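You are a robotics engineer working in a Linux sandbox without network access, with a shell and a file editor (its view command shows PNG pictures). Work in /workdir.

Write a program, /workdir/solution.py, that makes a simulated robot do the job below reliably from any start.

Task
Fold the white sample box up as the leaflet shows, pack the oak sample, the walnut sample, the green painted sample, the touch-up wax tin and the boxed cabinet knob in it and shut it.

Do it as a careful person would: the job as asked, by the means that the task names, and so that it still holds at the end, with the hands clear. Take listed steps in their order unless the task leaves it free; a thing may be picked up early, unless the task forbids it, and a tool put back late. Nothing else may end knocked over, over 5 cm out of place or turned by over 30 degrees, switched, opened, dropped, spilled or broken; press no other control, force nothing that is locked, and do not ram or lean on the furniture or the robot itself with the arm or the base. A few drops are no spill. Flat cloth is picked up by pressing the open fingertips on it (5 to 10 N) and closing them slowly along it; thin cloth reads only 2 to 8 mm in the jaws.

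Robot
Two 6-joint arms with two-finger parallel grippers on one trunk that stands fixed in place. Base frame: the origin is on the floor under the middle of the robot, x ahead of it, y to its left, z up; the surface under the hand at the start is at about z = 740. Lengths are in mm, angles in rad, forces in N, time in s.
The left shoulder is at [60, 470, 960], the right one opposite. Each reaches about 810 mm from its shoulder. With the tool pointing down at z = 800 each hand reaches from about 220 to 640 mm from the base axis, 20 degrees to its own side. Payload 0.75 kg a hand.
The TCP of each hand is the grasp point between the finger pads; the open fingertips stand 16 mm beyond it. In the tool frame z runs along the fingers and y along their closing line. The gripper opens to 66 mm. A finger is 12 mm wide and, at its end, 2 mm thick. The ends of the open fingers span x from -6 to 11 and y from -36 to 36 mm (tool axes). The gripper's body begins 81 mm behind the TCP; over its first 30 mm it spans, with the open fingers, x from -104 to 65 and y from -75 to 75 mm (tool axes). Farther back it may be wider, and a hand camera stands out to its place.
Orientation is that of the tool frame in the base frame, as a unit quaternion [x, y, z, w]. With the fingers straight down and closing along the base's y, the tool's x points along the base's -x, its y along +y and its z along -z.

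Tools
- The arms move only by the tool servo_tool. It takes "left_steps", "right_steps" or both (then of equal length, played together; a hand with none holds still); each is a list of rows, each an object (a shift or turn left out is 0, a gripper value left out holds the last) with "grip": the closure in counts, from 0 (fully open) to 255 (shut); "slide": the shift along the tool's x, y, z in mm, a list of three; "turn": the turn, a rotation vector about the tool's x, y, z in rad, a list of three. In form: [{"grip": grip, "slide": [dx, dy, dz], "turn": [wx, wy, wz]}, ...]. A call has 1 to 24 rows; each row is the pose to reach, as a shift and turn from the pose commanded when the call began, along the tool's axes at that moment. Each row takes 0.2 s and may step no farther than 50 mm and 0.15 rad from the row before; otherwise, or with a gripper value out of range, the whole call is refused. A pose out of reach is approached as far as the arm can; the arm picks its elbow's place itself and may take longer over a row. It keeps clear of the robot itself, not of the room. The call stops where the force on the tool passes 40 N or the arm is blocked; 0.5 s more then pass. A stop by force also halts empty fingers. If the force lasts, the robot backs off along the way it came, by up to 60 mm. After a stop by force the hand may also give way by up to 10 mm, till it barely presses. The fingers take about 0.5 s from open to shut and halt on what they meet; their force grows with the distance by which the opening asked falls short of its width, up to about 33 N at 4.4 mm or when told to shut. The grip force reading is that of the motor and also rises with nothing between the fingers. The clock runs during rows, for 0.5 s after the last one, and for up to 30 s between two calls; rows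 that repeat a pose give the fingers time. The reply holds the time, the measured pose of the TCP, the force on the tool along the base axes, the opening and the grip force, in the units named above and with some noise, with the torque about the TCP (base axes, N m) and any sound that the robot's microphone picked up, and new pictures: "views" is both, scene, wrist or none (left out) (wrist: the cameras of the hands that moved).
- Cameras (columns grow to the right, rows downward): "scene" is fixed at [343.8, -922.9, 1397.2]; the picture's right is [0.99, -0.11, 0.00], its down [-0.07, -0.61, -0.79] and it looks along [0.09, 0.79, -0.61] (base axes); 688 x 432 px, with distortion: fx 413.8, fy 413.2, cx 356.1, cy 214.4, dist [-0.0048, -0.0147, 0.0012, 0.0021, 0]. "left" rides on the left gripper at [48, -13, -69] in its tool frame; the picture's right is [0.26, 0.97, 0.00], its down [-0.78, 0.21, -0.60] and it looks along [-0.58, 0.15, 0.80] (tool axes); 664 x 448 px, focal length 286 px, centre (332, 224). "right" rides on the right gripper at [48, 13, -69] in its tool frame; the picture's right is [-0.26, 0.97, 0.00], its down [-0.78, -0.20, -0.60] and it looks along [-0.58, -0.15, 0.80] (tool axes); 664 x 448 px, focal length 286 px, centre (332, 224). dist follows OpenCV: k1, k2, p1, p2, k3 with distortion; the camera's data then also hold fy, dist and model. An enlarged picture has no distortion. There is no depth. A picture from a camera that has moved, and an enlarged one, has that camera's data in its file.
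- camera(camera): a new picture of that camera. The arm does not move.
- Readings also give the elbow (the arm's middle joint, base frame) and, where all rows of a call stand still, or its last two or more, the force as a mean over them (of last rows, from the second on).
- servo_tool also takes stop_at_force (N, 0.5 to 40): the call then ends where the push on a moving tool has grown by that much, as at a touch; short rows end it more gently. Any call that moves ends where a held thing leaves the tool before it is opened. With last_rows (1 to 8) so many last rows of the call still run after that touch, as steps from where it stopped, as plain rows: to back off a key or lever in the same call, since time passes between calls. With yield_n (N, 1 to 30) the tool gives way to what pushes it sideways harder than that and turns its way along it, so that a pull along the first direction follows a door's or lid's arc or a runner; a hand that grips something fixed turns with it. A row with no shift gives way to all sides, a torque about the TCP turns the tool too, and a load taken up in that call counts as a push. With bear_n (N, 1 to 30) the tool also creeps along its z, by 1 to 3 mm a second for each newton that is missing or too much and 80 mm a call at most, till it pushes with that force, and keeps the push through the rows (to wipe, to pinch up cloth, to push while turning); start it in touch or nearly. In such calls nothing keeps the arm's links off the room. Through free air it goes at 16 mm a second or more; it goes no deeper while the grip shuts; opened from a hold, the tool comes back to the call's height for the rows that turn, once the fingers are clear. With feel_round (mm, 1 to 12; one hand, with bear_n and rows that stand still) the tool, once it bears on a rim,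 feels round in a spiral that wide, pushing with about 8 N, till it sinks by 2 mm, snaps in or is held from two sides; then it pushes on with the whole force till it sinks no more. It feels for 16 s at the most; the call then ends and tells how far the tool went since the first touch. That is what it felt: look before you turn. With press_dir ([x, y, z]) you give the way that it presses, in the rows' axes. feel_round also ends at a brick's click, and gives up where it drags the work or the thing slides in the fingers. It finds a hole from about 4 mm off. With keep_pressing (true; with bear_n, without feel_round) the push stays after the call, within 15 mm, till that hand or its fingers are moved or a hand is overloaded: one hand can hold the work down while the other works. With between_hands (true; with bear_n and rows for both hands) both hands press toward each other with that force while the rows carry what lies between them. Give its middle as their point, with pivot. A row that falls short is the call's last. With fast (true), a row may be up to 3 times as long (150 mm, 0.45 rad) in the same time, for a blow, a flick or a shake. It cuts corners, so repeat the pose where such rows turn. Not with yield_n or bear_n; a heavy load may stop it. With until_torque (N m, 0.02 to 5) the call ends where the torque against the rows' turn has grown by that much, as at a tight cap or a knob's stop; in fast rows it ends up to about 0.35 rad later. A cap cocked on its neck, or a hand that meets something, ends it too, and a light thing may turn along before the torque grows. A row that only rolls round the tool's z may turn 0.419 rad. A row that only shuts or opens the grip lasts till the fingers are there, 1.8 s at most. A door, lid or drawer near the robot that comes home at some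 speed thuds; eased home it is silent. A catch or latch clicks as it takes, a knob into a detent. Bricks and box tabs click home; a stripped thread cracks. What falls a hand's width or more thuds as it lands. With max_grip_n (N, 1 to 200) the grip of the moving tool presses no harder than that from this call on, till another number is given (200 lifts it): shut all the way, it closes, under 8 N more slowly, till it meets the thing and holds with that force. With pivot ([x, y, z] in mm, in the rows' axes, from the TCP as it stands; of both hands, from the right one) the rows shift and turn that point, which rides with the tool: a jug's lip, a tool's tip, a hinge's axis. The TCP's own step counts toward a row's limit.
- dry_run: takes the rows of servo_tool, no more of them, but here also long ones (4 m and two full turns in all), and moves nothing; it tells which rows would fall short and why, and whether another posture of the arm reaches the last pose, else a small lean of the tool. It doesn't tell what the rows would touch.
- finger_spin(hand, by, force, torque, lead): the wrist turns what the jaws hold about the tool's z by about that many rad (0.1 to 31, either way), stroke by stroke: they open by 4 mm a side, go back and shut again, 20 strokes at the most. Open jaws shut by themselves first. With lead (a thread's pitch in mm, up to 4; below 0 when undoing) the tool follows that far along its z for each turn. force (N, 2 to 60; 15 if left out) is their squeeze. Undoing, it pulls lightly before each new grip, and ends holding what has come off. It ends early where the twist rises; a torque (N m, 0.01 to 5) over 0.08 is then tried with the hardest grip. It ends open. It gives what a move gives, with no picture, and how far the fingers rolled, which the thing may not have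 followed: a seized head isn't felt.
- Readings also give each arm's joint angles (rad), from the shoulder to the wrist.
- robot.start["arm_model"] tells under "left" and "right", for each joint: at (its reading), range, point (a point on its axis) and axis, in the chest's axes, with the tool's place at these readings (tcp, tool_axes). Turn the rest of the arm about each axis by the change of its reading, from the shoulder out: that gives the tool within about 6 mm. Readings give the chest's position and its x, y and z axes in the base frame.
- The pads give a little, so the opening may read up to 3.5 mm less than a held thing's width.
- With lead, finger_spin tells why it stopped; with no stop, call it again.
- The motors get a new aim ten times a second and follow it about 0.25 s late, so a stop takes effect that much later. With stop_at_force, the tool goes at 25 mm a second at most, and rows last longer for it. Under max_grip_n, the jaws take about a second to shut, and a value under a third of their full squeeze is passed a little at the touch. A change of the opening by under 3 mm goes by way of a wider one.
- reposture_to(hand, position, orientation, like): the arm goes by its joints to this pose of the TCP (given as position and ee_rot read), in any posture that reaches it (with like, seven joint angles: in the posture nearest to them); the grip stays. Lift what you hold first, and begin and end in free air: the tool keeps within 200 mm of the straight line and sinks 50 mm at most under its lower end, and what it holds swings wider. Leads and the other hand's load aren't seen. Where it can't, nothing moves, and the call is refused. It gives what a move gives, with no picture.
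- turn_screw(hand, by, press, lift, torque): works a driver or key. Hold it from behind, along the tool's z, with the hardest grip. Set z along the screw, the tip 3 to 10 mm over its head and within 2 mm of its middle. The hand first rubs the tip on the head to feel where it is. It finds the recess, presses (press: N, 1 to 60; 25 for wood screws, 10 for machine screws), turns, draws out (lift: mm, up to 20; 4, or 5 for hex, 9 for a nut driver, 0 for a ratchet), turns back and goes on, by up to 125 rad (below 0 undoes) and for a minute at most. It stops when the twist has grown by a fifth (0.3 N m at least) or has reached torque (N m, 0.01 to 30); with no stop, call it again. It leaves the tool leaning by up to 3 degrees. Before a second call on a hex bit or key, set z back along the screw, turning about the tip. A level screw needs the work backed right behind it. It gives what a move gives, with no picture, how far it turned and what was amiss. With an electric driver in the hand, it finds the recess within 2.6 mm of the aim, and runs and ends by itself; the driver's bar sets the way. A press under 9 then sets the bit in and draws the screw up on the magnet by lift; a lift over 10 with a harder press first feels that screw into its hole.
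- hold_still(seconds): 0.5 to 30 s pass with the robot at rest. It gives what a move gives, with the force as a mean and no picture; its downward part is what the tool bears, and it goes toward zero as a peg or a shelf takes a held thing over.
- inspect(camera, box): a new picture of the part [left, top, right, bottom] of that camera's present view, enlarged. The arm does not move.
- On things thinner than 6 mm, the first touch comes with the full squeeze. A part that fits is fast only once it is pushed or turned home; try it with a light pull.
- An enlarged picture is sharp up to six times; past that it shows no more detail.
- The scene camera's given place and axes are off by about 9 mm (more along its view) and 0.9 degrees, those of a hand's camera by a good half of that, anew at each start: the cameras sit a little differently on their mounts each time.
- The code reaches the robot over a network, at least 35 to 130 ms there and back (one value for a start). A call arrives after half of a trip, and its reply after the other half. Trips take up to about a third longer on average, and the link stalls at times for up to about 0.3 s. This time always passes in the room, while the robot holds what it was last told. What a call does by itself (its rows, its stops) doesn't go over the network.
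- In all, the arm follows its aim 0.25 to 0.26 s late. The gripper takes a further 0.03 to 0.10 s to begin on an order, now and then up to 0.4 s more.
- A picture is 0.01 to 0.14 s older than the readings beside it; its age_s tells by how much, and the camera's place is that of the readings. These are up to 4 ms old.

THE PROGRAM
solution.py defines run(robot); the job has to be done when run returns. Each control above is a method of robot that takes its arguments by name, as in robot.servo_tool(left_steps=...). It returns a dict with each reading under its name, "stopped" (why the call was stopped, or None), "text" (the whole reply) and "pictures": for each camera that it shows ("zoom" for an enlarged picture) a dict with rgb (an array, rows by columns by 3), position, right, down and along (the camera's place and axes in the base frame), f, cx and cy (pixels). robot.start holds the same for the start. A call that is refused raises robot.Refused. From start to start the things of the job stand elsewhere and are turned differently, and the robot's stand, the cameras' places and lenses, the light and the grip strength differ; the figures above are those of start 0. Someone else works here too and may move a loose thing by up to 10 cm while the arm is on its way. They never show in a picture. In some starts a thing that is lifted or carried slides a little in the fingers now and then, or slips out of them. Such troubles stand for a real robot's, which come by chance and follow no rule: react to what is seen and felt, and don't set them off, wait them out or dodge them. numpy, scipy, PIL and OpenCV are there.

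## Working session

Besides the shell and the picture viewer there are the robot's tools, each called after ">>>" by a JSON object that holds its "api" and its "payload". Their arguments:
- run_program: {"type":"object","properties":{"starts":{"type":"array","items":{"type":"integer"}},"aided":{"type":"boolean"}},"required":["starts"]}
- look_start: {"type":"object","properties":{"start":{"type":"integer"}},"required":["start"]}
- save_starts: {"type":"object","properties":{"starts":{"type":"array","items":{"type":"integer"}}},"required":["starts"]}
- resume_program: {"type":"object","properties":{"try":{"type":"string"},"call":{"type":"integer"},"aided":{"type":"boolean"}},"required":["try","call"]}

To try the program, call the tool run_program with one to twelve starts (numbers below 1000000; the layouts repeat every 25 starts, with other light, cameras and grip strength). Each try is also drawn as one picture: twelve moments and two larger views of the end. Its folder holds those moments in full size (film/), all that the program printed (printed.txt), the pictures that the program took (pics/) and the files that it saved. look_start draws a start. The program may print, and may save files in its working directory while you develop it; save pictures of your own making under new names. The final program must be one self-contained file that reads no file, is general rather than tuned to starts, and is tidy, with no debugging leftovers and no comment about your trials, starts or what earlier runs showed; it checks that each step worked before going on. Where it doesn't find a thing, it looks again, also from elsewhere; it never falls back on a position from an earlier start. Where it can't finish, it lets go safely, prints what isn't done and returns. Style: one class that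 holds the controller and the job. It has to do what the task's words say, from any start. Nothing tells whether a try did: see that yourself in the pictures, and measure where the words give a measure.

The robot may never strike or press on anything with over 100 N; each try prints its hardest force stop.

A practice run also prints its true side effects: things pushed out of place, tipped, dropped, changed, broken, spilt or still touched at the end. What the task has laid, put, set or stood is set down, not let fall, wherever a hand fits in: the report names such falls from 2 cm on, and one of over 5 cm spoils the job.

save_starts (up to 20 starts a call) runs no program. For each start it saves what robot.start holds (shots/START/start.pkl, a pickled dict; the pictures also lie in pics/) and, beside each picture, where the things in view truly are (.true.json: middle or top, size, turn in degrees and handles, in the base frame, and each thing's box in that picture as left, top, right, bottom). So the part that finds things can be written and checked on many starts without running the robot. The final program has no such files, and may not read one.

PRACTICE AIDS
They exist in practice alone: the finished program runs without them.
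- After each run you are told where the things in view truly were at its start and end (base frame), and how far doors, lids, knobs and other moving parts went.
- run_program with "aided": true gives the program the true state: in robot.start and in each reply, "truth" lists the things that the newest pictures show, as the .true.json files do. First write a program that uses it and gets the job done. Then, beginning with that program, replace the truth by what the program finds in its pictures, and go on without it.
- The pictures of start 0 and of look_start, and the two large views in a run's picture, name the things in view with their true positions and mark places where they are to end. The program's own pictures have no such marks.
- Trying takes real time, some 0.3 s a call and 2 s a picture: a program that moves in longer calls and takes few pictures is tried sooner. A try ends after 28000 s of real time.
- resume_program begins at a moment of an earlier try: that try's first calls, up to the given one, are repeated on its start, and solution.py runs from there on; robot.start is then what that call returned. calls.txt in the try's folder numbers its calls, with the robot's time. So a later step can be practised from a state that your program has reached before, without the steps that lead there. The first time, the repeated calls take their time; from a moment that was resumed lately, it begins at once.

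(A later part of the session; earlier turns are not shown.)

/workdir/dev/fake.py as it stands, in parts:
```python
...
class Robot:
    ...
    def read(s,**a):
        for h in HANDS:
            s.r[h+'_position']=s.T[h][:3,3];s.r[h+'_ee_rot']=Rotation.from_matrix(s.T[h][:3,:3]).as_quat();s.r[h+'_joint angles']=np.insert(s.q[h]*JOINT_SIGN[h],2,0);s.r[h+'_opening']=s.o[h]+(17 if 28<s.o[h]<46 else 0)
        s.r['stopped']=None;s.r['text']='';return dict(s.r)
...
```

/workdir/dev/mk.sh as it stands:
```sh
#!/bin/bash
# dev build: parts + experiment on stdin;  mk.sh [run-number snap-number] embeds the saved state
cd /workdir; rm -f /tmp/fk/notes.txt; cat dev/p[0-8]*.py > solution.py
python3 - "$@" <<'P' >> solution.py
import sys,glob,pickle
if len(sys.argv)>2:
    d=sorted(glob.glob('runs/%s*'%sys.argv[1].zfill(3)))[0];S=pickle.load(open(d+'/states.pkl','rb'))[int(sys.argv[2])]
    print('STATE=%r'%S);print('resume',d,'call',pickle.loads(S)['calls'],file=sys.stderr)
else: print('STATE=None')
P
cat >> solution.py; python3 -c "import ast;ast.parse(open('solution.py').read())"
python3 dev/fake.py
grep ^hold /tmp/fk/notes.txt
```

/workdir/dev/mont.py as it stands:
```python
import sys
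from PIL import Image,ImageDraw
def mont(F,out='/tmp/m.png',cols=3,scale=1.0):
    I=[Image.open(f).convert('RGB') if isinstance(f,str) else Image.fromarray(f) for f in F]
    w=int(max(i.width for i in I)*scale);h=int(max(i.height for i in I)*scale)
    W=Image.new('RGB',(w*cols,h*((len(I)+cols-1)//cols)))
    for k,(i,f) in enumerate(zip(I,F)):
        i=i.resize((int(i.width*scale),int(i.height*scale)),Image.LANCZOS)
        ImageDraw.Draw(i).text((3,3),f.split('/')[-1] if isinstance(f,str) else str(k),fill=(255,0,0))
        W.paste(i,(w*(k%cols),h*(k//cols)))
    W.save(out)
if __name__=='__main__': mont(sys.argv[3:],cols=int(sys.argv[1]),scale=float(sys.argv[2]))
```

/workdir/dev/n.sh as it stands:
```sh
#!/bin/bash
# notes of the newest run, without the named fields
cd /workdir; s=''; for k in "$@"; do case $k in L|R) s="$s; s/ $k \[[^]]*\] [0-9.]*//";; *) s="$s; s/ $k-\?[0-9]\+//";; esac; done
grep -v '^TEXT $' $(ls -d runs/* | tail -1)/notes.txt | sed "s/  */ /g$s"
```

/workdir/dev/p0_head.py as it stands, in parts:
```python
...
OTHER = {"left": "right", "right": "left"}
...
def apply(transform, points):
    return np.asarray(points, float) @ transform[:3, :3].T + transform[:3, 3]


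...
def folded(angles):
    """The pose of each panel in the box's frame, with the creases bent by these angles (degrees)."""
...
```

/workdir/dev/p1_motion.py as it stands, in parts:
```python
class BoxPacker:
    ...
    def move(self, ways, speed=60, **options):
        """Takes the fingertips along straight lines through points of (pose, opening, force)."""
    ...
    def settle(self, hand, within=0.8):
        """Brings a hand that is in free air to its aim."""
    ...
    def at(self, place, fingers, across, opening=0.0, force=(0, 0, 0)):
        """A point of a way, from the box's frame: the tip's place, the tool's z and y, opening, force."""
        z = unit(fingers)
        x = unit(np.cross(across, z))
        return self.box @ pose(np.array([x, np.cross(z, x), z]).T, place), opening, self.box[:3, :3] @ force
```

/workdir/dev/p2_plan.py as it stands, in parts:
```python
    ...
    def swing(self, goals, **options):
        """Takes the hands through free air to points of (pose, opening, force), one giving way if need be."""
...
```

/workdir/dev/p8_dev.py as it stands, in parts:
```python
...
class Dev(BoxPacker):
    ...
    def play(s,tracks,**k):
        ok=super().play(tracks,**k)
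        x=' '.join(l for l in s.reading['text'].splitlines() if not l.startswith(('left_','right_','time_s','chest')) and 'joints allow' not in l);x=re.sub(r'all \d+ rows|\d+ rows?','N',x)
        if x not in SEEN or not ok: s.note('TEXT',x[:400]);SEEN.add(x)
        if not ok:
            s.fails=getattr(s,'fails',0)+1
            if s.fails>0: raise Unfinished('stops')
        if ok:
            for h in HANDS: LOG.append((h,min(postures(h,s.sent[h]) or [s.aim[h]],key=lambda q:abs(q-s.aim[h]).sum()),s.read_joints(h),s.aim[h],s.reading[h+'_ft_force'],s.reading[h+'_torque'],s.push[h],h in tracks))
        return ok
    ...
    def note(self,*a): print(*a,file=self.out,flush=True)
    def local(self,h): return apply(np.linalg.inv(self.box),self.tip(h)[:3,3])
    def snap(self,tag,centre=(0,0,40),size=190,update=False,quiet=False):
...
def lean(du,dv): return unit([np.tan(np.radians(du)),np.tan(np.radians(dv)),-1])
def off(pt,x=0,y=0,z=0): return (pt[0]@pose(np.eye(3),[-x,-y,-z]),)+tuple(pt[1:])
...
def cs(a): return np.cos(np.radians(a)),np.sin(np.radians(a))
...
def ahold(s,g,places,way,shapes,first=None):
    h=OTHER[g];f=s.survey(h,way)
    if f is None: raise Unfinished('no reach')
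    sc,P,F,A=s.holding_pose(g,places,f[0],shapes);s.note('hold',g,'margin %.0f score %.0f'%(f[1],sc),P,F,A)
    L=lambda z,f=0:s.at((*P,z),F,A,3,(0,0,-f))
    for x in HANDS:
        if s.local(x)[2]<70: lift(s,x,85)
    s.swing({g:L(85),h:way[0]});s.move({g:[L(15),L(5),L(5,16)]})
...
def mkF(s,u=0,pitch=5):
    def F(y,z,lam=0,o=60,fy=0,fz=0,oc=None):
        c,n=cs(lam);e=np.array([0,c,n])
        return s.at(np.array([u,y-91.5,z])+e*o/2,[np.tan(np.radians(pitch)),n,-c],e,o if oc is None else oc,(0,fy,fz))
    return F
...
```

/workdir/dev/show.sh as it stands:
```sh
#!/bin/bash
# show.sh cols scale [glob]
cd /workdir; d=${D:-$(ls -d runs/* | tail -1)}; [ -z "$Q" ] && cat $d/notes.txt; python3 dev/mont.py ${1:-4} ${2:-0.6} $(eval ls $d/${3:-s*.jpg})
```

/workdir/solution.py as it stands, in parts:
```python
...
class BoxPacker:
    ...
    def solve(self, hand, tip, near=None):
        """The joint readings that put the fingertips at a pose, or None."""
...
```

```bash
cd /workdir; dev/n.sh R LBE RBE LFE RFE LS RS FW WT IW
```

```text
59 tow t395 L [-75.3 374.3 287.3] 60.0 | [[390, -37, 741], 0, 0]
60 put t410 L [-77.6 377.2 286.8] 60.0 | [[388, -38, 742], 0, 0]
{'walnut sample': ([674.0, -273.0, 749.0], -25.0), 'green painted sample': ([477.0, -297.0, 749.0], 20.0), 'touch-up wax tin': ([464.0, 543.0, 750.0], -27.0), 'boxed cabinet knob': ([399.0, 433.0, 752.0], 70.0)}
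61 put t429 L [-77.6 378.1 286.9] 60.0 | [[391, -39, 741], 0, 0]
{'walnut sample': ([449.0, -63.0, 752.0], 90.0), 'green painted sample': ([477.0, -297.0, 749.0], 20.0), 'touch-up wax tin': ([464.0, 543.0, 750.0], -27.0), 'boxed cabinet knob': ([399.0, 433.0, 752.0], 70.0)}
62 put t444 L [-76.5 379.8 287.2] 60.0 | [[391, -39, 741], 0, 0]
{'walnut sample': ([453.0, -62.0, 752.0], 91.0), 'green painted sample': ([391.0, -60.0, 752.0], 90.0), 'touch-up wax tin': ([464.0, 543.0, 750.0], -27.0), 'boxed cabinet knob': ([399.0, 433.0, 752.0], 70.0)}
63 put t465 L [26.8 48.2 81.2] 50.1 | [[391, -39, 741], 0, 0]
{'walnut sample': ([453.0, -62.0, 752.0], 91.0), 'green painted sample': ([390.0, -63.0, 752.0], 89.0), 'touch-up wax tin': ([464.0, 543.0, 750.0], -27.0), 'boxed cabinet knob': ([419.0, 9.0, 755.0], 1.0)}
64 put t486 L [-52.4 47.5 84.5] 57.3 | [[391, -39, 741], 0, 0]
{'walnut sample': ([453.0, -62.0, 752.0], 91.0), 'green painted sample': ([390.0, -63.0, 752.0], 89.0), 'touch-up wax tin': ([338.0, 8.0, 753.0], -127.0), 'boxed cabinet knob': ([419.0, 9.0, 755.0], 1.0)}
```

```bash
cd /workdir; dev/mk.sh 53 64 <<'E'
def run(robot):
    s=Dev(robot);h='left';C=((0,100,80),230)
    def L(a,rad=228.2,f=0,lam=45,up=4,ft=0):
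        c,n=cs(a);e=np.array([0,c,n]);N=np.array([0,-n,c])
        return s.at(np.array([0,91.5,1.5])+e*(rad+3)+N*up,lean(8,-lam),(-1,0,0),0,-e*f+N*ft)
    way=[L(18,260),L(0,240),L(30),L(60,lam=60),L(90,lam=70)]
    ahold(s,'right',[(u,v) for u in(80,) for v in(35,)],way,[{'back':a} for a in(0,90)])
    s.move({h:[L(0,240)]});s.settle(h)
    s.move({h:[L(0,f=2),L(0,f=4),L(0,f=4),L(5,f=4,ft=1),L(15,f=4,ft=1.5)]},speed=40);s.snap('l15',*C)
    for a in(30,50,70,90):
        s.move({h:[L(b,227,f=3.5,ft=1.5,lam=45+b*.28) for b in(a-10,a)]},speed=60);s.snap('l%d'%a,*C)
    s.reading=s.robot.hold_still(seconds=3)
    s.move({h:[L(80,227,f=3,lam=70),L(70,227,f=2,lam=70),L(68,250,lam=70)]},speed=60);s.snap('rel',*C,update=True)
E
```

```text
fake ok
snap:hands/slab/low 0:241/97/-11
hold right margin 4 score 38 (80, 35) [ 0.2  0.3 -1. ] [0.7 0.7 0. ]resume runs/053_start13 call 250
```

```bash
cd /workdir; sed -i 's/lean(8,-lam),(-1,0,0)/lean(8,-lam),(1,0,0)/' solution.py; python3 dev/fake.py
```

```text
fake ok
snap:hands/slab/low 
```

>>> {"api": "resume_program", "payload": {"try": "053_start13", "call": 249, "aided": true}}

```text
start 13: the program ran to its end; ended at 511 s after 19 calls; force stops 0; side effects: sample walnut is still touched; sample knob is still touched; picture: runs/054_start13/film.png
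truly, at the start (base frame, mm): white sample box middle [402.0, -26.0, 741.0], turned 0.0 degrees; oak sample middle [318.0, -321.0, 749.0], turned 34.0 degrees; white sample box inside top [402.0, -24.0, 743.0], turned 0.0 degrees; walnut sample middle [674.0, -273.0, 749.0], turned -25.0 degrees; green painted sample middle [477.0, -297.0, 749.0], turned 20.0 degrees; touch-up wax tin middle [464.0, 543.0, 750.0], turned -27.0 degrees; boxed cabinet knob middle [399.0, 433.0, 752.0], turned 70.0 degrees; white sample box left front ear middle [263.0, -143.0, 741.0], turned to -0.0 degrees (shut 90.0, open 0.0); white sample box front wall middle [402.0, -145.0, 741.0], turned to -0.0 degrees (shut 90.0, open 0.0); white sample box wall top middle [402.0, -176.0, 741.0], turned to -0.0 degrees (shut 90.0, open 0.0); white sample box lid middle [402.0, 208.0, 741.0], turned to 0.0 degrees (shut 90.0, open 0.0); white sample box inner wall middle [402.0, -206.0, 741.0], turned to -0.0 degrees (shut 90.0, open 0.0); white sample box left lid wing middle [274.0, 211.0, 741.0], turned to 0.0 degrees (shut 90.0, open 0.0); white sample box left side middle [263.0, -26.0, 741.0], turned to 0.0 degrees (shut 90.0, open 0.0); white sample box back wall middle [402.0, 94.0, 741.0], turned to -0.0 degrees (shut 90.0, open 0.0); white sample box lid flap middle [402.0, 317.0, 741.0], turned to 0.0 degrees (shut 90.0, open 0.0)
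truly, at the end (base frame, mm): white sample box middle [390.0, -40.0, 741.0], turned 0.0 degrees; oak sample middle [334.0, -390.0, 749.0], turned 34.0 degrees; white sample box inside top [390.0, -39.0, 743.0], turned 0.0 degrees; walnut sample middle [452.0, -65.0, 752.0], turned 91.0 degrees; green painted sample middle [390.0, -65.0, 752.0], turned 89.0 degrees; touch-up wax tin middle [338.0, 7.0, 753.0], turned -127.0 degrees; boxed cabinet knob middle [417.0, 8.0, 755.0], turned 1.0 degrees; white sample box right side middle [503.0, -40.0, 769.0], turned to 88.9 degrees (shut 90.0, open 0.0); white sample box right back ear middle [473.0, 49.0, 770.0], turned to 87.9 degrees (shut 90.0, open 0.0); white sample box back wall middle [390.0, 79.0, 741.0], turned to 0.1 degrees (shut 90.0, open 0.0); white sample box inner wall middle [391.0, -125.0, 770.0], turned to 95.3 degrees (shut 90.0, open 0.0); white sample box front wall middle [391.0, -132.0, 769.0], turned to 89.5 degrees (shut 90.0, open 0.0); white sample box wall top middle [391.0, -129.0, 797.0], turned to 83.9 degrees (shut 90.0, open 0.0); white sample box left back ear middle [308.0, 44.0, 769.0], turned to 96.5 degrees (shut 90.0, open 0.0); white sample box left side middle [279.0, -41.0, 769.0], turned to 90.2 degrees (shut 90.0, open 0.0); white sample box left front ear middle [309.0, -129.0, 769.0], turned to 89.6 degrees (shut 90.0, open 0.0)
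truly, parts that move: white sample box left front ear turns from 90 (shut) to 0 (open) degrees: -0 at the start, -0 to 89.6 on the way, 89.6 at the end; white sample box front wall turns from 90 (shut) to 0 (open) degrees: -0 at the start, -0 to 89.6 on the way, 89.5 at the end; white sample box wall top turns from 90 (shut) to 0 (open) degrees: -0 at the start, -0 to 84 on the way, 83.9 at the end; white sample box lid turns from 90 (shut) to 0 (open) degrees: 0 at the start, -0.1 to 0.1 on the way, -0.1 at the end; white sample box inner wall turns from 90 (shut) to 0 (open) degrees: -0 at the start, -0 to 96.5 on the way, 95.3 at the end; white sample box left lid wing turns from 90 (shut) to 0 (open) degrees: 0 at the start, 0 to 101 on the way, 101 at the end; white sample box left side turns from 90 (shut) to 0 (open) degrees: 0 at the start, 0 to 90.2 on the way, 90.2 at the end; white sample box back wall turns from 90 (shut) to 0 (open) degrees: -0 at the start, -0.1 to 0.1 on the way, 0.1 at the end
```

```bash
cd /workdir; dev/n.sh LBE RBE LFE RFE LS RS FW WT IW; Q=1 dev/show.sh 3 0.5
```

```text
hold right margin 15 score 38 (80, 35) [ 0.2 0.3 -1. ] [0.7 0.7 0. ]
65 l15 t498 L [ -8.3 301.8 68.2] 0.0 R [82. 31.5 5.1] 2.1 | [[391, -40, 741], 0, 0] LW101 RW101 FLAP101
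66 l30 t500 L [ -5.6 278.3 122.4] 0.0 R [81.8 31.6 5. ] 2.1 | [[391, -40, 741], 0, 0] LW101 RW101 FLAP101
67 l50 t501 L [ -7.3 228. 181.5] 0.0 R [81.7 31.7 5. ] 2.1 | [[391, -40, 741], 0, 0] FLAP101
68 l70 t503 L [ -5.4 160.9 216.8] 0.0 R [81.6 31.7 4.9] 2.1 | [[391, -40, 741], 0, 0] RW101
69 l90 t505 L [ -3.3 85.3 226.9] 0.0 R [81.5 31.8 4.9] 2.1 | [[391, -40, 741], 0, 0] RW101
70 rel t511 L [ -0.7 182.6 239.3] 0.0 R [81.1 32.2 4.6] 2.1 | [[390, -40, 741], 0, 0] RW101
```

```bash
cd /workdir; cat >> dev/p8_dev.py <<'E'
def raise_lid(s,h,top=50):
    C=((0,100,80),230)
    def W(a,o,depth=22):
        T=folded({'back':max(0,a-9),'lid':min(a,12),('wing',-1):104})['wing',-1]
        return s.at(apply(T,(-107-depth,250,1.5)),lean(-12,a*.45),(1,0,0),o)
    way=[W(0,30,90),W(0,30),W(top,30),W(top,30,70)]
    ahold(s,OTHER[h],[(u,v) for u in(80,) for v in(35,)],way,[{'back':a} for a in(0,90)])
    s.move({h:[W(0,30,55)]});s.settle(h,2)
    s.move({h:[W(0,30)]+[W(0,0)]*5},max_grip_n=10)
    s.move({h:[W(a,0) for a in np.linspace(0,top,6)]},speed=80);s.reading=s.robot.hold_still(seconds=2);s.snap('up',*C)
    P=W(top*.65,30);s.move({h:[W(top*.65,0),P,P,off(P,z=60)]},speed=80);s.snap('rel',*C,update=True);s.angles.update(back=30,lid=5)
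def mkL(s,u=0):
    def L(b,l,r=150,lam=60,f=0,out=0,fy=0):
        T=folded({'back':b,'lid':l})['lid']
        return s.at(apply(T,(u,146.6+r,-2-out)),lean(8,-lam),(1,0,0),0,T[:3,2]*f+[0,fy,0])
    return L
E
dev/mk.sh 53 64 <<'E'
def run(robot):
    s=Dev(robot);h='left';C=((0,100,80),230);raise_lid(s,h);L=mkL(s)
    s.swing({h:L(20,0,240,lam=70)})
    s.move({h:[L(12,0,190,lam=75),L(15,0,155,lam=80)]+[L(b,10,155,lam=80,f=1) for b in(30,45,60)]},speed=100);s.snap('60',*C)
    s.move({h:[L(b,l,140,lam=70,f=1) for b,l in((75,12),(90,15),(90,25))]},speed=100);s.reading=s.robot.hold_still(seconds=3);s.snap('90',*C)
E
```

```text
fake ok
snap:hands/slab/low 
hold right margin 30 score 31 (80, 35) [ 0.2  0.3 -1. ] [0.7 0.7 0. ]resume runs/053_start13 call 250
```

```bash
cd /workdir; python3 - <<'E'
p='dev/p8_dev.py';t=open(p).read()
t=t.replace("""    ahold(s,OTHER[h],[(u,v) for u in(80,) for v in(35,)],way,[{'back':a} for a in(0,90)])
""","""    F=mkF(s,0);g=OTHER[h];s.swing({g:F(-12,85,0,30),h:way[0]});s.move({g:[F(-12,30,0,30)]+[F(-2,30,0,10,oc=0)]*4+[F(-2,30,0,10,0,-6,0)]},max_grip_n=200)
""")
open(p,'w').write(t)
E
dev/mk.sh 53 64 <<'E'
def run(robot):
    s=Dev(robot);h='left';g='right';C=((0,50,80),210);raise_lid(s,h);L=mkL(s);F=mkF(s,0)
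    s.swing({h:L(20,0,240,lam=70)})
    s.move({h:[L(12,0,190,lam=75),L(15,0,155,lam=80)]+[L(b,10,155,lam=80,f=1) for b in(30,45,60)]},speed=100);s.snap('60',*C)
    s.move({h:[L(b,l,155,lam=70,f=1) for b,l in((75,12),(90,15),(90,28))]},speed=100);s.reading=s.robot.hold_still(seconds=3);s.snap('90',*C,update=True)
    s.move({g:[F(-2,30,0,10,oc=0)]+[F(-12,30,0,30)]*2+[F(-12,70,0,30),F(-30,70,30,0),F(-20,45,50,0),F(-6,42,50,0)]},speed=100);s.snap('stop',*C)
    for l in(50,65,75,85,92):
        s.move({h:[L(90,l,155,lam=70-(l-28)*.5,f=1.5)]},speed=60);s.snap('l%d'%l,*C)
    s.move({h:[L(90,90,155,lam=40,f=10)]*3},speed=60);s.reading=s.robot.hold_still(seconds=5);s.snap('press',*C)
    s.move({h:[L(90,90,155,lam=40),L(90,50,155,lam=50)]},speed=60);s.snap('free',*C)
E
```

```text
fake ok
snap:hands/slab/low 4:21/106/43resume runs/053_start13 call 250
```

>>> {"api": "resume_program", "payload": {"try": "053_start13", "call": 249, "aided": true}}

```text
start 13: the program ran to its end; ended at 538 s after 33 calls; force stops 0; side effects: none; picture: runs/055_start13/film.png
truly, at the start (base frame, mm): white sample box middle [402.0, -26.0, 741.0], turned 0.0 degrees; oak sample middle [318.0, -321.0, 749.0], turned 34.0 degrees; white sample box inside top [402.0, -24.0, 743.0], turned 0.0 degrees; walnut sample middle [674.0, -273.0, 749.0], turned -25.0 degrees; green painted sample middle [477.0, -297.0, 749.0], turned 20.0 degrees; touch-up wax tin middle [464.0, 543.0, 750.0], turned -27.0 degrees; boxed cabinet knob middle [399.0, 433.0, 752.0], turned 70.0 degrees; white sample box left front ear middle [263.0, -143.0, 741.0], turned to -0.0 degrees (shut 90.0, open 0.0); white sample box front wall middle [402.0, -145.0, 741.0], turned to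 -0.0 degrees (shut 90.0, open 0.0); white sample box wall top middle [402.0, -176.0, 741.0], turned to -0.0 degrees (shut 90.0, open 0.0); white sample box lid middle [402.0, 208.0, 741.0], turned to 0.0 degrees (shut 90.0, open 0.0); white sample box inner wall middle [402.0, -206.0, 741.0], turned to -0.0 degrees (shut 90.0, open 0.0); white sample box left lid wing middle [274.0, 211.0, 741.0], turned to 0.0 degrees (shut 90.0, open 0.0); white sample box left side middle [263.0, -26.0, 741.0], turned to 0.0 degrees (shut 90.0, open 0.0); white sample box back wall middle [402.0, 94.0, 741.0], turned to -0.0 degrees (shut 90.0, open 0.0); white sample box lid flap middle [402.0, 317.0, 741.0], turned to 0.0 degrees (shut 90.0, open 0.0)
truly, at the end (base frame, mm): white sample box middle [391.0, -39.0, 741.0], turned 0.0 degrees; oak sample middle [334.0, -390.0, 749.0], turned 34.0 degrees; white sample box inside top [391.0, -38.0, 743.0], turned 0.0 degrees; walnut sample middle [454.0, -63.0, 752.0], turned 91.0 degrees; green painted sample middle [390.0, -64.0, 752.0], turned 89.0 degrees; touch-up wax tin middle [339.0, 8.0, 753.0], turned -128.0 degrees; boxed cabinet knob middle [420.0, 8.0, 755.0], turned 0.0 degrees; white sample box wall top middle [391.0, -128.0, 797.0], turned to 85.0 degrees (shut 90.0, open 0.0); white sample box front wall middle [391.0, -131.0, 769.0], turned to 89.5 degrees (shut 90.0, open 0.0); white sample box inner wall middle [391.0, -124.0, 770.0], turned to 94.3 degrees (shut 90.0, open 0.0); white sample box left front ear middle [309.0, -128.0, 769.0], turned to 89.6 degrees (shut 90.0, open 0.0); white sample box right side middle [503.0, -40.0, 769.0], turned to 89.0 degrees (shut 90.0, open 0.0); white sample box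 left side middle [280.0, -39.0, 769.0], turned to 90.2 degrees (shut 90.0, open 0.0); white sample box left back ear middle [309.0, 46.0, 769.0], turned to 96.5 degrees (shut 90.0, open 0.0); white sample box right back ear middle [474.0, 50.0, 770.0], turned to 87.9 degrees (shut 90.0, open 0.0); white sample box back wall middle [392.0, 79.0, 748.0], turned to 13.0 degrees (shut 90.0, open 0.0)
truly, parts that move: white sample box left front ear turns from 90 (shut) to 0 (open) degrees: -0 at the start, -0 to 89.7 on the way, 89.6 at the end; white sample box front wall turns from 90 (shut) to 0 (open) degrees: -0 at the start, -0 to 90.2 on the way, 89.5 at the end; white sample box wall top turns from 90 (shut) to 0 (open) degrees: -0 at the start, -0 to 85 on the way, 85 at the end; white sample box lid turns from 90 (shut) to 0 (open) degrees: 0 at the start, -3.2 to 9.1 on the way, -0.7 at the end; white sample box inner wall turns from 90 (shut) to 0 (open) degrees: -0 at the start, -0 to 95.8 on the way, 94.3 at the end; white sample box left lid wing turns from 90 (shut) to 0 (open) degrees: 0 at the start, 0 to 101.4 on the way, 101 at the end; white sample box left side turns from 90 (shut) to 0 (open) degrees: 0 at the start, 0 to 90.2 on the way, 90.2 at the end; white sample box back wall turns from 90 (shut) to 0 (open) degrees: -0 at the start, -0 to 13.1 on the way, 13 at the end
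```

```bash
cd /workdir; dev/n.sh R LBE RBE LFE RFE FW WT IW; Q=1 dev/show.sh 4 0.45
```

```text
65 up t502 L [-101.7 180.3 132.9] 3.1 | [[391, -39, 743], 0, 1] LS90 RS89 LID8 LW101 FLAP101
66 rel t505 L [-89.2 198.7 157. ] 30.1 | [[391, -39, 741], 0, 0] LS90 RS89 LID-3 LW101
67 60 t513 L [ -1.7 174.1 194.7] 0.0 | [[391, -39, 741], 0, 0] LS90 RS89 LW101 FLAP101
68 90 t519 L [ -0.8 19.3 197.8] 0.0 | [[391, -39, 741], 0, 0] LS90 RS89 BW13
69 stop t523 L [ -1. 19. 197.8] 0.0 | [[391, -39, 741], 0, 0] LS90 RS89 BW13
70 l50 t524 L [ -3.5 -26.7 160.6] 0.0 | [[391, -39, 741], 0, 0] LS90 RS89 BW13
71 l65 t526 L [ -1.7 -47.3 125.9] 0.0 | [[391, -39, 741], 0, 0] LS90 RS89 BW13
72 l75 t526 L [ -2.3 -57.3 100.8] 0.0 | [[391, -39, 741], 0, 0] LS90 RS89 BW13
73 l85 t528 L [ -1.6 -61.9 74.4] 0.0 | [[391, -39, 741], 0, 0] LS90 RS89 BW13
74 l92 t528 L [ 0.7 -61.2 55.3] 0.0 | [[391, -39, 741], 0, 0] LS90 RS89 BW13
75 press t535 L [ -6.5 -54.8 44.3] 0.0 | [[391, -39, 741], 0, 0] LS90 RS89 BW13
76 free t538 L [ 0.6 -24.8 157.9] 0.0 | [[391, -39, 741], 0, 0] LS90 RS89 BW13
```

View /tmp/m.png

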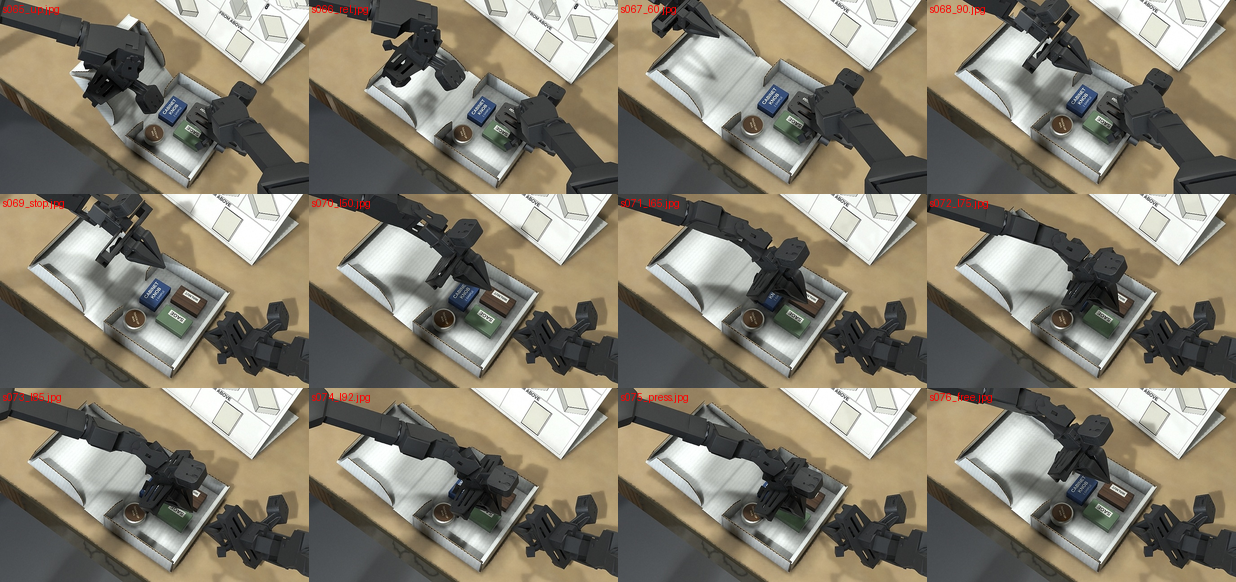

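```bash
cd /workdir; dev/mk.sh 55 66 <<'E'
def run(robot):
    s=Dev(robot);h='left';g='right';C=((0,50,80),210);L=mkL(s);F=mkF(s,0);s.angles.update(back=13,lid=0)
    s.swing({h:L(25,0,260,lam=30)})
    s.move({h:[L(3,0,200,lam=50),L(3.5,0,140,lam=50),L(12,0,135,lam=66),L(22,0,135,lam=78)]+[L(b,10,145,lam=78,f=1) for b in(30,45,60)]},speed=100);s.snap('60',*C)
    s.move({h:[L(b,l,155,lam=70,f=1) for b,l in((75,12),(90,15),(90,28))]},speed=100);s.reading=s.robot.hold_still(seconds=3);s.snap('90',*C,update=True)
    s.move({g:[F(-2,30,0,10,oc=0)]+[F(-12,30,0,30)]*2+[F(-12,70,0,30),F(-30,70,30,0),F(-20,45,50,0),F(-6,42,50,0)]},speed=100);s.snap('stop',*C)
    for l in(50,65,75,85,92):
        s.move({h:[L(90,l,155,lam=70-(l-28)*.5,f=1.5)]},speed=60);s.snap('l%d'%l,*C)
    s.move({h:[L(90,90,155,lam=40,f=10)]*3},speed=60);s.reading=s.robot.hold_still(seconds=5);s.snap('press',*C)
    s.move({h:[L(90,90,155,lam=40),L(90,50,155,lam=50)]},speed=60);s.snap('free',*C)
E
```

```text
fake ok
snap:hands/slab/low resume runs/055_start13 call 259
```

>>> {"api": "resume_program", "payload": {"try": "055_start13", "call": 259, "aided": true}}

```text
start 13: the program crashed; ended at 512 s after 2 calls; force stops 1, the hardest at 47 N; side effects: sample box front is still touched; sample box inner is still touched; picture: runs/056_start13/film.png
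truly, at the start (base frame, mm): white sample box middle [402.0, -26.0, 741.0], turned 0.0 degrees; oak sample middle [318.0, -321.0, 749.0], turned 34.0 degrees; white sample box inside top [402.0, -24.0, 743.0], turned 0.0 degrees; walnut sample middle [674.0, -273.0, 749.0], turned -25.0 degrees; green painted sample middle [477.0, -297.0, 749.0], turned 20.0 degrees; touch-up wax tin middle [464.0, 543.0, 750.0], turned -27.0 degrees; boxed cabinet knob middle [399.0, 433.0, 752.0], turned 70.0 degrees; white sample box left front ear middle [263.0, -143.0, 741.0], turned to -0.0 degrees (shut 90.0, open 0.0); white sample box front wall middle [402.0, -145.0, 741.0], turned to -0.0 degrees (shut 90.0, open 0.0); white sample box wall top middle [402.0, -176.0, 741.0], turned to -0.0 degrees (shut 90.0, open 0.0); white sample box lid middle [402.0, 208.0, 741.0], turned to 0.0 degrees (shut 90.0, open 0.0); white sample box inner wall middle [402.0, -206.0, 741.0], turned to -0.0 degrees (shut 90.0, open 0.0); white sample box left lid wing middle [274.0, 211.0, 741.0], turned to 0.0 degrees (shut 90.0, open 0.0); white sample box left side middle [263.0, -26.0, 741.0], turned to 0.0 degrees (shut 90.0, open 0.0); white sample box back wall middle [402.0, 94.0, 741.0], turned to -0.0 degrees (shut 90.0, open 0.0); white sample box lid flap middle [402.0, 317.0, 741.0], turned to 0.0 degrees (shut 90.0, open 0.0)
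truly, at the end (base frame, mm): white sample box middle [391.0, -39.0, 741.0], turned 0.0 degrees; oak sample middle [334.0, -390.0, 749.0], turned 34.0 degrees; white sample box inside top [391.0, -37.0, 743.0], turned 0.0 degrees; walnut sample middle [453.0, -63.0, 752.0], turned 91.0 degrees; green painted sample middle [390.0, -64.0, 752.0], turned 89.0 degrees; touch-up wax tin middle [339.0, 8.0, 753.0], turned -127.0 degrees; boxed cabinet knob middle [420.0, 8.0, 755.0], turned 0.0 degrees; white sample box wall top middle [391.0, -127.0, 797.0], turned to 85.0 degrees (shut 90.0, open 0.0); white sample box inner wall middle [391.0, -124.0, 770.0], turned to 95.5 degrees (shut 90.0, open 0.0); white sample box front wall middle [391.0, -131.0, 769.0], turned to 89.6 degrees (shut 90.0, open 0.0); white sample box left front ear middle [309.0, -127.0, 769.0], turned to 89.6 degrees (shut 90.0, open 0.0); white sample box lid flap middle [392.0, 272.0, 790.0], turned to 101.0 degrees (shut 90.0, open 0.0); white sample box right side middle [503.0, -39.0, 769.0], turned to 89.0 degrees (shut 90.0, open 0.0); white sample box left side middle [280.0, -39.0, 769.0], turned to 90.2 degrees (shut 90.0, open 0.0); white sample box left lid wing middle [289.0, 194.0, 781.0], turned to 101.1 degrees (shut 90.0, open 0.0); white sample box lid middle [392.0, 193.0, 759.0], turned to -3.2 degrees (shut 90.0, open 0.0)
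truly, parts that move: white sample box left front ear turns from 90 (shut) to 0 (open) degrees: -0 at the start, -0 to 89.7 on the way, 89.6 at the end; white sample box front wall turns from 90 (shut) to 0 (open) degrees: -0 at the start, -0 to 90.2 on the way, 89.6 at the end; white sample box wall top turns from 90 (shut) to 0 (open) degrees: -0 at the start, -0 to 85 on the way, 85 at the end; white sample box lid turns from 90 (shut) to 0 (open) degrees: 0 at the start, -3.2 to 9.1 on the way, -3.2 at the end; white sample box inner wall turns from 90 (shut) to 0 (open) degrees: -0 at the start, -0 to 95.8 on the way, 95.5 at the end; white sample box left lid wing turns from 90 (shut) to 0 (open) degrees: 0 at the start, 0 to 101.4 on the way, 101.1 at the end; white sample box left side turns from 90 (shut) to 0 (open) degrees: 0 at the start, 0 to 90.2 on the way, 90.2 at the end; white sample box back wall turns from 90 (shut) to 0 (open) degrees: -0 at the start, -0 to -0 on the way, 0 at the end
Traceback (most recent call last):
  File "solution.py", line 632, in run
    s.move({h:[L(3,0,200,lam=50),L(3.5,0,140,lam=50),L(12,0,135,lam=66),L(22,0,135,lam=78)]+[L(b,10,145,lam=78,f=1) for b in(30,45,60)]},speed=100);s.snap('60',*C)
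    ~~~~~~^^^^^^^^^^^^^^^^^^^^^^^^^^^^^^^^^^^^^^^^^^^^^^^^^^^^^^^^^^^^^^^^^^^^^^^^^^^^^^^^^^^^^^^^^^^^^^^^^^^^^^^^^^^^^^^^^^^^^^^^^^^^^^^^^^^^^^^^^
  File "solution.py", line 294, in move
    return self.play(tracks, **options)
           ~~~~~~~~~^^^^^^^^^^^^^^^^^^^
  File "solution.py", line 440, in play
    if s.fails>0: raise Unfinished('stops')
                  ^^^^^^^^^^^^^^^^^^^^^^^^^
<run_path>.Unfinished: stops
```

```bash
cd /workdir; dev/n.sh R LBE RBE LFE RFE FW WT IW; Q=1 dev/show.sh 4 0.45
```

```text
TEXT stops so far: 1, the hardest at 47 N stopped in row 6 (left hand): the force on the tool passed its limit at 47 N (the readings are from after the stop); the commanded pose is now the measured onels: cannot access 'runs/056_start13/s*.jpg': No such file or directory
Traceback (most recent call last):
  File "/workdir/dev/mont.py", line 12, in <module>
    if __name__=='__main__': mont(sys.argv[3:],cols=int(sys.argv[1]),scale=float(sys.argv[2]))
                             ~~~~^^^^^^^^^^^^^^^^^^^^^^^^^^^^^^^^^^^^^^^^^^^^^^^^^^^^^^^^^^^^^
  File "/workdir/dev/mont.py", line 5, in mont
    w=int(max(i.width for i in I)*scale);h=int(max(i.height for i in I)*scale)
          ~~~^^^^^^^^^^^^^^^^^^^^
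ValueError: max() iterable argument is empty
```

View /tmp/m.png

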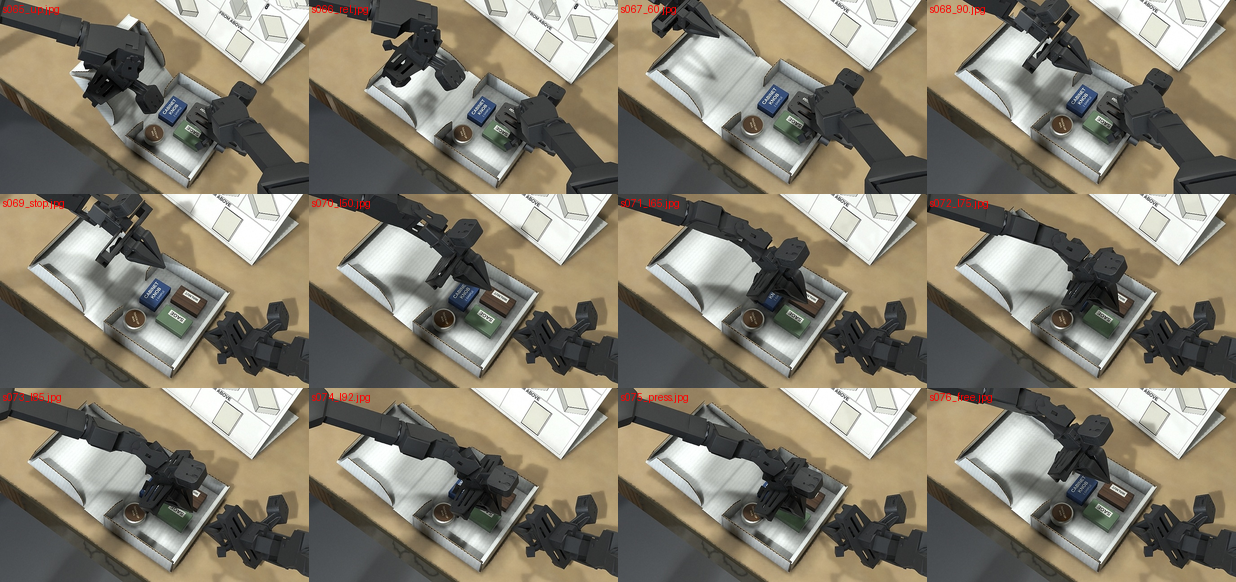

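```bash
cd /workdir; python3 dev/mont.py 2 0.9 $(ls runs/056_start13/film/* | tail -2); cat >> solution.py <<'E'
def run(robot):
    s=Dev(robot);L=mkL(s);np.set_printoptions(precision=2)
    for p in (L(25,0,260,lam=30),L(3,0,200,lam=50),L(3.5,0,140,lam=50),L(12,0,135,lam=66),L(22,0,135,lam=78),L(60,10,145,lam=78),L(90,28,155,lam=70),L(90,90,155,lam=40)): print(s.solve('left',p[0]),p[0][:3,3])
E
python3 dev/fake.py
```

```text
[-0.14  0.07  2.22 -0.62  0.79  1.95] [391.51 339.43 871.49]
[-0.05  0.59  2.24 -1.32  0.86  2.8 ] [391.49 307.31 751.36]
[-0.24  0.6   2.21 -1.49  0.8   2.78] [391.45 247.32 749.92]
[-0.16  0.68  2.18 -1.51  1.1   2.86] [391.45 239.05 777.6 ]
[-0.14  0.72  2.14 -1.53  1.31  2.87] [391.44 229.94 809.47]
[-0.42  0.4   2.11 -1.68  1.14  2.52] [391.38 132.81 924.28]
[-0.77  0.49  1.74 -1.67  0.73  2.2 ] [391.28 -17.3  935.1 ]
[-1.    0.89  1.16 -0.49  0.5   1.01] [ 391.22 -102.62  800.1 ]
fake ok
snap:hands/slab/low 
```

View /tmp/m.png

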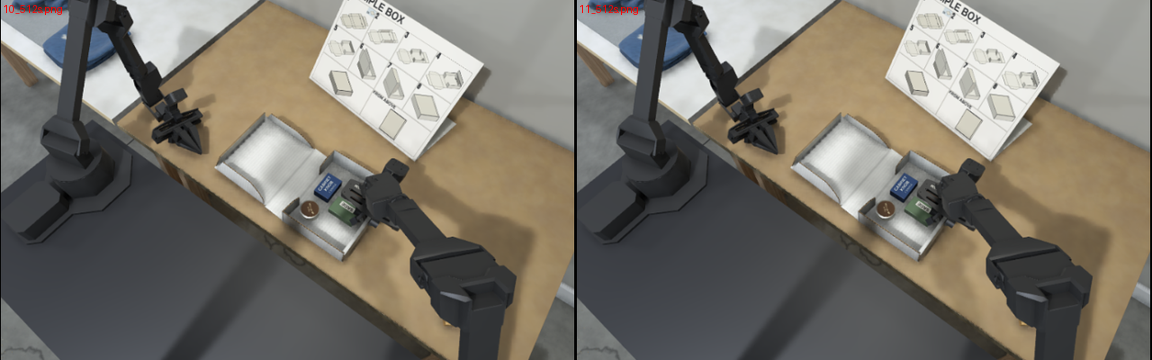

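```bash
cd /workdir; sed -i "s/if x not in SEEN or not ok: s.note('TEXT',x\[:400\])/if x not in SEEN or not ok: s.note('TEXT',x[:400],*([] if ok else [(s.local(h),s.reading[h+'_ft_force']) for h in HANDS]))/" dev/p8_dev.py; dev/mk.sh 55 66 <<'E'
def run(robot):
    s=Dev(robot);h='left';g='right';C=((0,50,80),210);L=mkL(s);F=mkF(s,0);s.angles.update(back=13,lid=0)
    s.swing({h:L(25,0,260,lam=30)});s.note(s.local(h),s.reading['left_ft_force'],s.reading['left_joint angles'])
    for p in(L(15,0,230,lam=40),L(8,0,210,lam=45),L(3,0,200,lam=45)):
        s.move({h:[p]},speed=100);s.note(s.local(h),s.reading['left_ft_force'],s.reading['left_joint angles'])
    s.snap('low',(0,320,40),120)
    s.move({h:[L(3,0,150,lam=45),L(12,0,135,lam=62),L(22,0,135,lam=75)]},speed=60);s.snap('22',*C)
    s.move({h:[L(b,10,145,lam=78,f=1) for b in(30,45,60)]},speed=100);s.snap('60',*C)
    s.move({h:[L(b,l,155,lam=70,f=1) for b,l in((75,12),(90,15),(90,28))]},speed=100);s.reading=s.robot.hold_still(seconds=3);s.snap('90',*C,update=True)
    s.move({g:[F(-2,30,0,10,oc=0)]+[F(-12,30,0,30)]*2+[F(-12,70,0,30),F(-30,70,30,0),F(-20,45,50,0),F(-6,42,50,0)]},speed=100);s.snap('stop',*C)
    for l in(50,65,75,85,92):
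        s.move({h:[L(90,l,155,lam=70-(l-28)*.5,f=1.5)]},speed=60);s.snap('l%d'%l,*C)
    s.move({h:[L(90,90,155,lam=40,f=10)]*3},speed=60);s.reading=s.robot.hold_still(seconds=5);s.snap('press',*C)
    s.move({h:[L(90,90,155,lam=40),L(90,50,155,lam=50)]},speed=60);s.snap('free',*C)
E
```

```text
fake ok
snap:hands/slab/low resume runs/055_start13 call 259
```

>>> {"api": "resume_program", "payload": {"try": "055_start13", "call": 259, "aided": true}}

```text
start 13: the program crashed; ended at 512 s after 3 calls; force stops 1, the hardest at 52 N; side effects: sample box front is still touched; sample box inner is still touched; picture: runs/057_start13/film.png
truly, at the start (base frame, mm): white sample box middle [402.0, -26.0, 741.0], turned 0.0 degrees; oak sample middle [318.0, -321.0, 749.0], turned 34.0 degrees; white sample box inside top [402.0, -24.0, 743.0], turned 0.0 degrees; walnut sample middle [674.0, -273.0, 749.0], turned -25.0 degrees; green painted sample middle [477.0, -297.0, 749.0], turned 20.0 degrees; touch-up wax tin middle [464.0, 543.0, 750.0], turned -27.0 degrees; boxed cabinet knob middle [399.0, 433.0, 752.0], turned 70.0 degrees; white sample box left front ear middle [263.0, -143.0, 741.0], turned to -0.0 degrees (shut 90.0, open 0.0); white sample box front wall middle [402.0, -145.0, 741.0], turned to -0.0 degrees (shut 90.0, open 0.0); white sample box wall top middle [402.0, -176.0, 741.0], turned to -0.0 degrees (shut 90.0, open 0.0); white sample box lid middle [402.0, 208.0, 741.0], turned to 0.0 degrees (shut 90.0, open 0.0); white sample box inner wall middle [402.0, -206.0, 741.0], turned to -0.0 degrees (shut 90.0, open 0.0); white sample box left lid wing middle [274.0, 211.0, 741.0], turned to 0.0 degrees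 (shut 90.0, open 0.0); white sample box left side middle [263.0, -26.0, 741.0], turned to 0.0 degrees (shut 90.0, open 0.0); white sample box back wall middle [402.0, 94.0, 741.0], turned to -0.0 degrees (shut 90.0, open 0.0); white sample box lid flap middle [402.0, 317.0, 741.0], turned to 0.0 degrees (shut 90.0, open 0.0)
truly, at the end (base frame, mm): white sample box middle [391.0, -39.0, 741.0], turned 0.0 degrees; oak sample middle [334.0, -390.0, 749.0], turned 34.0 degrees; white sample box inside top [391.0, -37.0, 743.0], turned 0.0 degrees; walnut sample middle [453.0, -63.0, 752.0], turned 91.0 degrees; green painted sample middle [390.0, -64.0, 752.0], turned 89.0 degrees; touch-up wax tin middle [339.0, 8.0, 753.0], turned -127.0 degrees; boxed cabinet knob middle [420.0, 8.0, 755.0], turned 0.0 degrees; white sample box wall top middle [391.0, -127.0, 797.0], turned to 85.0 degrees (shut 90.0, open 0.0); white sample box inner wall middle [391.0, -124.0, 770.0], turned to 95.5 degrees (shut 90.0, open 0.0); white sample box front wall middle [391.0, -131.0, 769.0], turned to 89.6 degrees (shut 90.0, open 0.0); white sample box left front ear middle [309.0, -127.0, 769.0], turned to 89.6 degrees (shut 90.0, open 0.0); white sample box lid flap middle [392.0, 272.0, 790.0], turned to 101.0 degrees (shut 90.0, open 0.0); white sample box right side middle [503.0, -39.0, 769.0], turned to 89.0 degrees (shut 90.0, open 0.0); white sample box left side middle [280.0, -39.0, 769.0], turned to 90.2 degrees (shut 90.0, open 0.0); white sample box left lid wing middle [289.0, 194.0, 781.0], turned to 101.1 degrees (shut 90.0, open 0.0); white sample box lid middle [392.0, 193.0, 759.0], turned to -3.2 degrees (shut 90.0, open 0.0)
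truly, parts that move: white sample box left front ear turns from 90 (shut) to 0 (open) degrees: -0 at the start, -0 to 89.6 on the way, 89.6 at the end; white sample box front wall turns from 90 (shut) to 0 (open) degrees: -0 at the start, -0 to 89.6 on the way, 89.6 at the end; white sample box wall top turns from 90 (shut) to 0 (open) degrees: -0 at the start, -0 to 85 on the way, 85 at the end; white sample box lid turns from 90 (shut) to 0 (open) degrees: 0 at the start, -3.2 to 0 on the way, -3.2 at the end; white sample box inner wall turns from 90 (shut) to 0 (open) degrees: -0 at the start, -0 to 95.5 on the way, 95.5 at the end; white sample box left lid wing turns from 90 (shut) to 0 (open) degrees: 0 at the start, 0 to 101.1 on the way, 101.1 at the end; white sample box left side turns from 90 (shut) to 0 (open) degrees: 0 at the start, 0 to 90.2 on the way, 90.2 at the end; white sample box back wall turns from 90 (shut) to 0 (open) degrees: -0 at the start, -0 to -0 on the way, -0 at the end
Traceback (most recent call last):
  File "solution.py", line 633, in run
    s.move({h:[p]},speed=100);s.note(s.local(h),s.reading['left_ft_force'],s.reading['left_joint angles'])
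    ~~~~~~^^^^^^^^^^^^^^^^^^^
  File "solution.py", line 294, in move
    return self.play(tracks, **options)
           ~~~~~~~~~^^^^^^^^^^^^^^^^^^^
  File "solution.py", line 440, in play
    if s.fails>0: raise Unfinished('stops')
                  ^^^^^^^^^^^^^^^^^^^^^^^^^
<run_path>.Unfinished: stops
```

```bash
cd /workdir; dev/n.sh R LBE RBE LFE RFE FW WT IW; Q=1 dev/show.sh 4 0.45
```

```text
[-38.9 371.4 31.4] [1.1, -1.8, 9.3] [-0.122, 0.862, 0.0, 1.958, 0.942, 1.471, -2.588]
[-97.4 381.1 26.3] [8.4, 12.7, 32.3] [-0.227, 0.798, 0.0, 2.272, 1.011, 1.312, -2.775]
TEXT stops so far: 1, the hardest at 52 N stopped in row 2 (left hand): the force on the tool passed its limit at 52 N (the readings are from after the stop); the commanded pose is now the measured one (array([-96. , 381.6, 28.5]), [1.0, -0.3, 5.2]) (array([ 0.5, -87.9, 29.4]), [0.5, -0.6, 2.0])ls: cannot access 'runs/057_start13/s*.jpg': No such file or directory
Traceback (most recent call last):
  File "/workdir/dev/mont.py", line 12, in <module>
    if __name__=='__main__': mont(sys.argv[3:],cols=int(sys.argv[1]),scale=float(sys.argv[2]))
                             ~~~~^^^^^^^^^^^^^^^^^^^^^^^^^^^^^^^^^^^^^^^^^^^^^^^^^^^^^^^^^^^^^
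  File "/workdir/dev/mont.py", line 5, in mont
    w=int(max(i.width for i in I)*scale);h=int(max(i.height for i in I)*scale)
          ~~~^^^^^^^^^^^^^^^^^^^^
ValueError: max() iterable argument is empty
```

>>> {"api": "resume_program", "payload": {"try": "055_start13", "call": 258, "aided": true}}

```text
start 13: the program ran to its end; ended at 540 s after 29 calls; force stops 0; side effects: sample box front is still touched; sample box lid is still touched; picture: runs/058_start13/film.png
truly, at the start (base frame, mm): white sample box middle [402.0, -26.0, 741.0], turned 0.0 degrees; oak sample middle [318.0, -321.0, 749.0], turned 34.0 degrees; white sample box inside top [402.0, -24.0, 743.0], turned 0.0 degrees; walnut sample middle [674.0, -273.0, 749.0], turned -25.0 degrees; green painted sample middle [477.0, -297.0, 749.0], turned 20.0 degrees; touch-up wax tin middle [464.0, 543.0, 750.0], turned -27.0 degrees; boxed cabinet knob middle [399.0, 433.0, 752.0], turned 70.0 degrees; white sample box left front ear middle [263.0, -143.0, 741.0], turned to -0.0 degrees (shut 90.0, open 0.0); white sample box front wall middle [402.0, -145.0, 741.0], turned to -0.0 degrees (shut 90.0, open 0.0); white sample box wall top middle [402.0, -176.0, 741.0], turned to -0.0 degrees (shut 90.0, open 0.0); white sample box lid middle [402.0, 208.0, 741.0], turned to 0.0 degrees (shut 90.0, open 0.0); white sample box inner wall middle [402.0, -206.0, 741.0], turned to -0.0 degrees (shut 90.0, open 0.0); white sample box left lid wing middle [274.0, 211.0, 741.0], turned to 0.0 degrees (shut 90.0, open 0.0); white sample box left side middle [263.0, -26.0, 741.0], turned to 0.0 degrees (shut 90.0, open 0.0); white sample box back wall middle [402.0, 94.0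, 741.0], turned to -0.0 degrees (shut 90.0, open 0.0); white sample box lid flap middle [402.0, 317.0, 741.0], turned to 0.0 degrees (shut 90.0, open 0.0)
truly, at the end (base frame, mm): white sample box middle [408.0, -52.0, 741.0], turned -6.0 degrees; oak sample middle [334.0, -390.0, 749.0], turned 34.0 degrees; white sample box inside top [408.0, -50.0, 743.0], turned -6.0 degrees; walnut sample middle [467.0, -82.0, 752.0], turned 85.0 degrees; green painted sample middle [404.0, -76.0, 752.0], turned 83.0 degrees; touch-up wax tin middle [360.0, 1.0, 753.0], turned -133.0 degrees; boxed cabinet knob middle [441.0, -7.0, 755.0], turned -5.0 degrees; white sample box wall top middle [399.0, -140.0, 796.0], turned to 94.2 degrees (shut 90.0, open 0.0); white sample box front wall middle [398.0, -143.0, 769.0], turned to 89.5 degrees (shut 90.0, open 0.0); white sample box inner wall middle [399.0, -136.0, 769.0], turned to 85.0 degrees (shut 90.0, open 0.0); white sample box lid flap middle [403.0, -101.0, 889.0], turned to 88.7 degrees (shut 90.0, open 0.0); white sample box lid middle [411.0, -20.0, 851.0], turned to 58.1 degrees (shut 90.0, open 0.0); white sample box left front ear middle [317.0, -131.0, 769.0], turned to 89.6 degrees (shut 90.0, open 0.0); white sample box left lid wing middle [307.0, -25.0, 837.0], turned to 100.8 degrees (shut 90.0, open 0.0); white sample box right lid wing middle [512.0, -46.0, 837.0], turned to 101.0 degrees (shut 90.0, open 0.0); white sample box right side middle [519.0, -63.0, 769.0], turned to 89.7 degrees (shut 90.0, open 0.0)
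truly, parts that move: white sample box left front ear turns from 90 (shut) to 0 (open) degrees: -0 at the start, -0 to 90 on the way, 89.6 at the end; white sample box front wall turns from 90 (shut) to 0 (open) degrees: -0 at the start, -0 to 90.4 on the way, 89.5 at the end; white sample box wall top turns from 90 (shut) to 0 (open) degrees: -0 at the start, -0 to 94.2 on the way, 94.2 at the end; white sample box lid turns from 90 (shut) to 0 (open) degrees: 0 at the start, -3.2 to 74 on the way, 58.1 at the end; white sample box inner wall turns from 90 (shut) to 0 (open) degrees: -0 at the start, -0 to 95.8 on the way, 85 at the end; white sample box left lid wing turns from 90 (shut) to 0 (open) degrees: 0 at the start, 0 to 101.4 on the way, 100.8 at the end; white sample box left side turns from 90 (shut) to 0 (open) degrees: 0 at the start, 0 to 90.2 on the way, 90.2 at the end; white sample box back wall turns from 90 (shut) to 0 (open) degrees: -0 at the start, -0 to -0 on the way, 0 at the end
```

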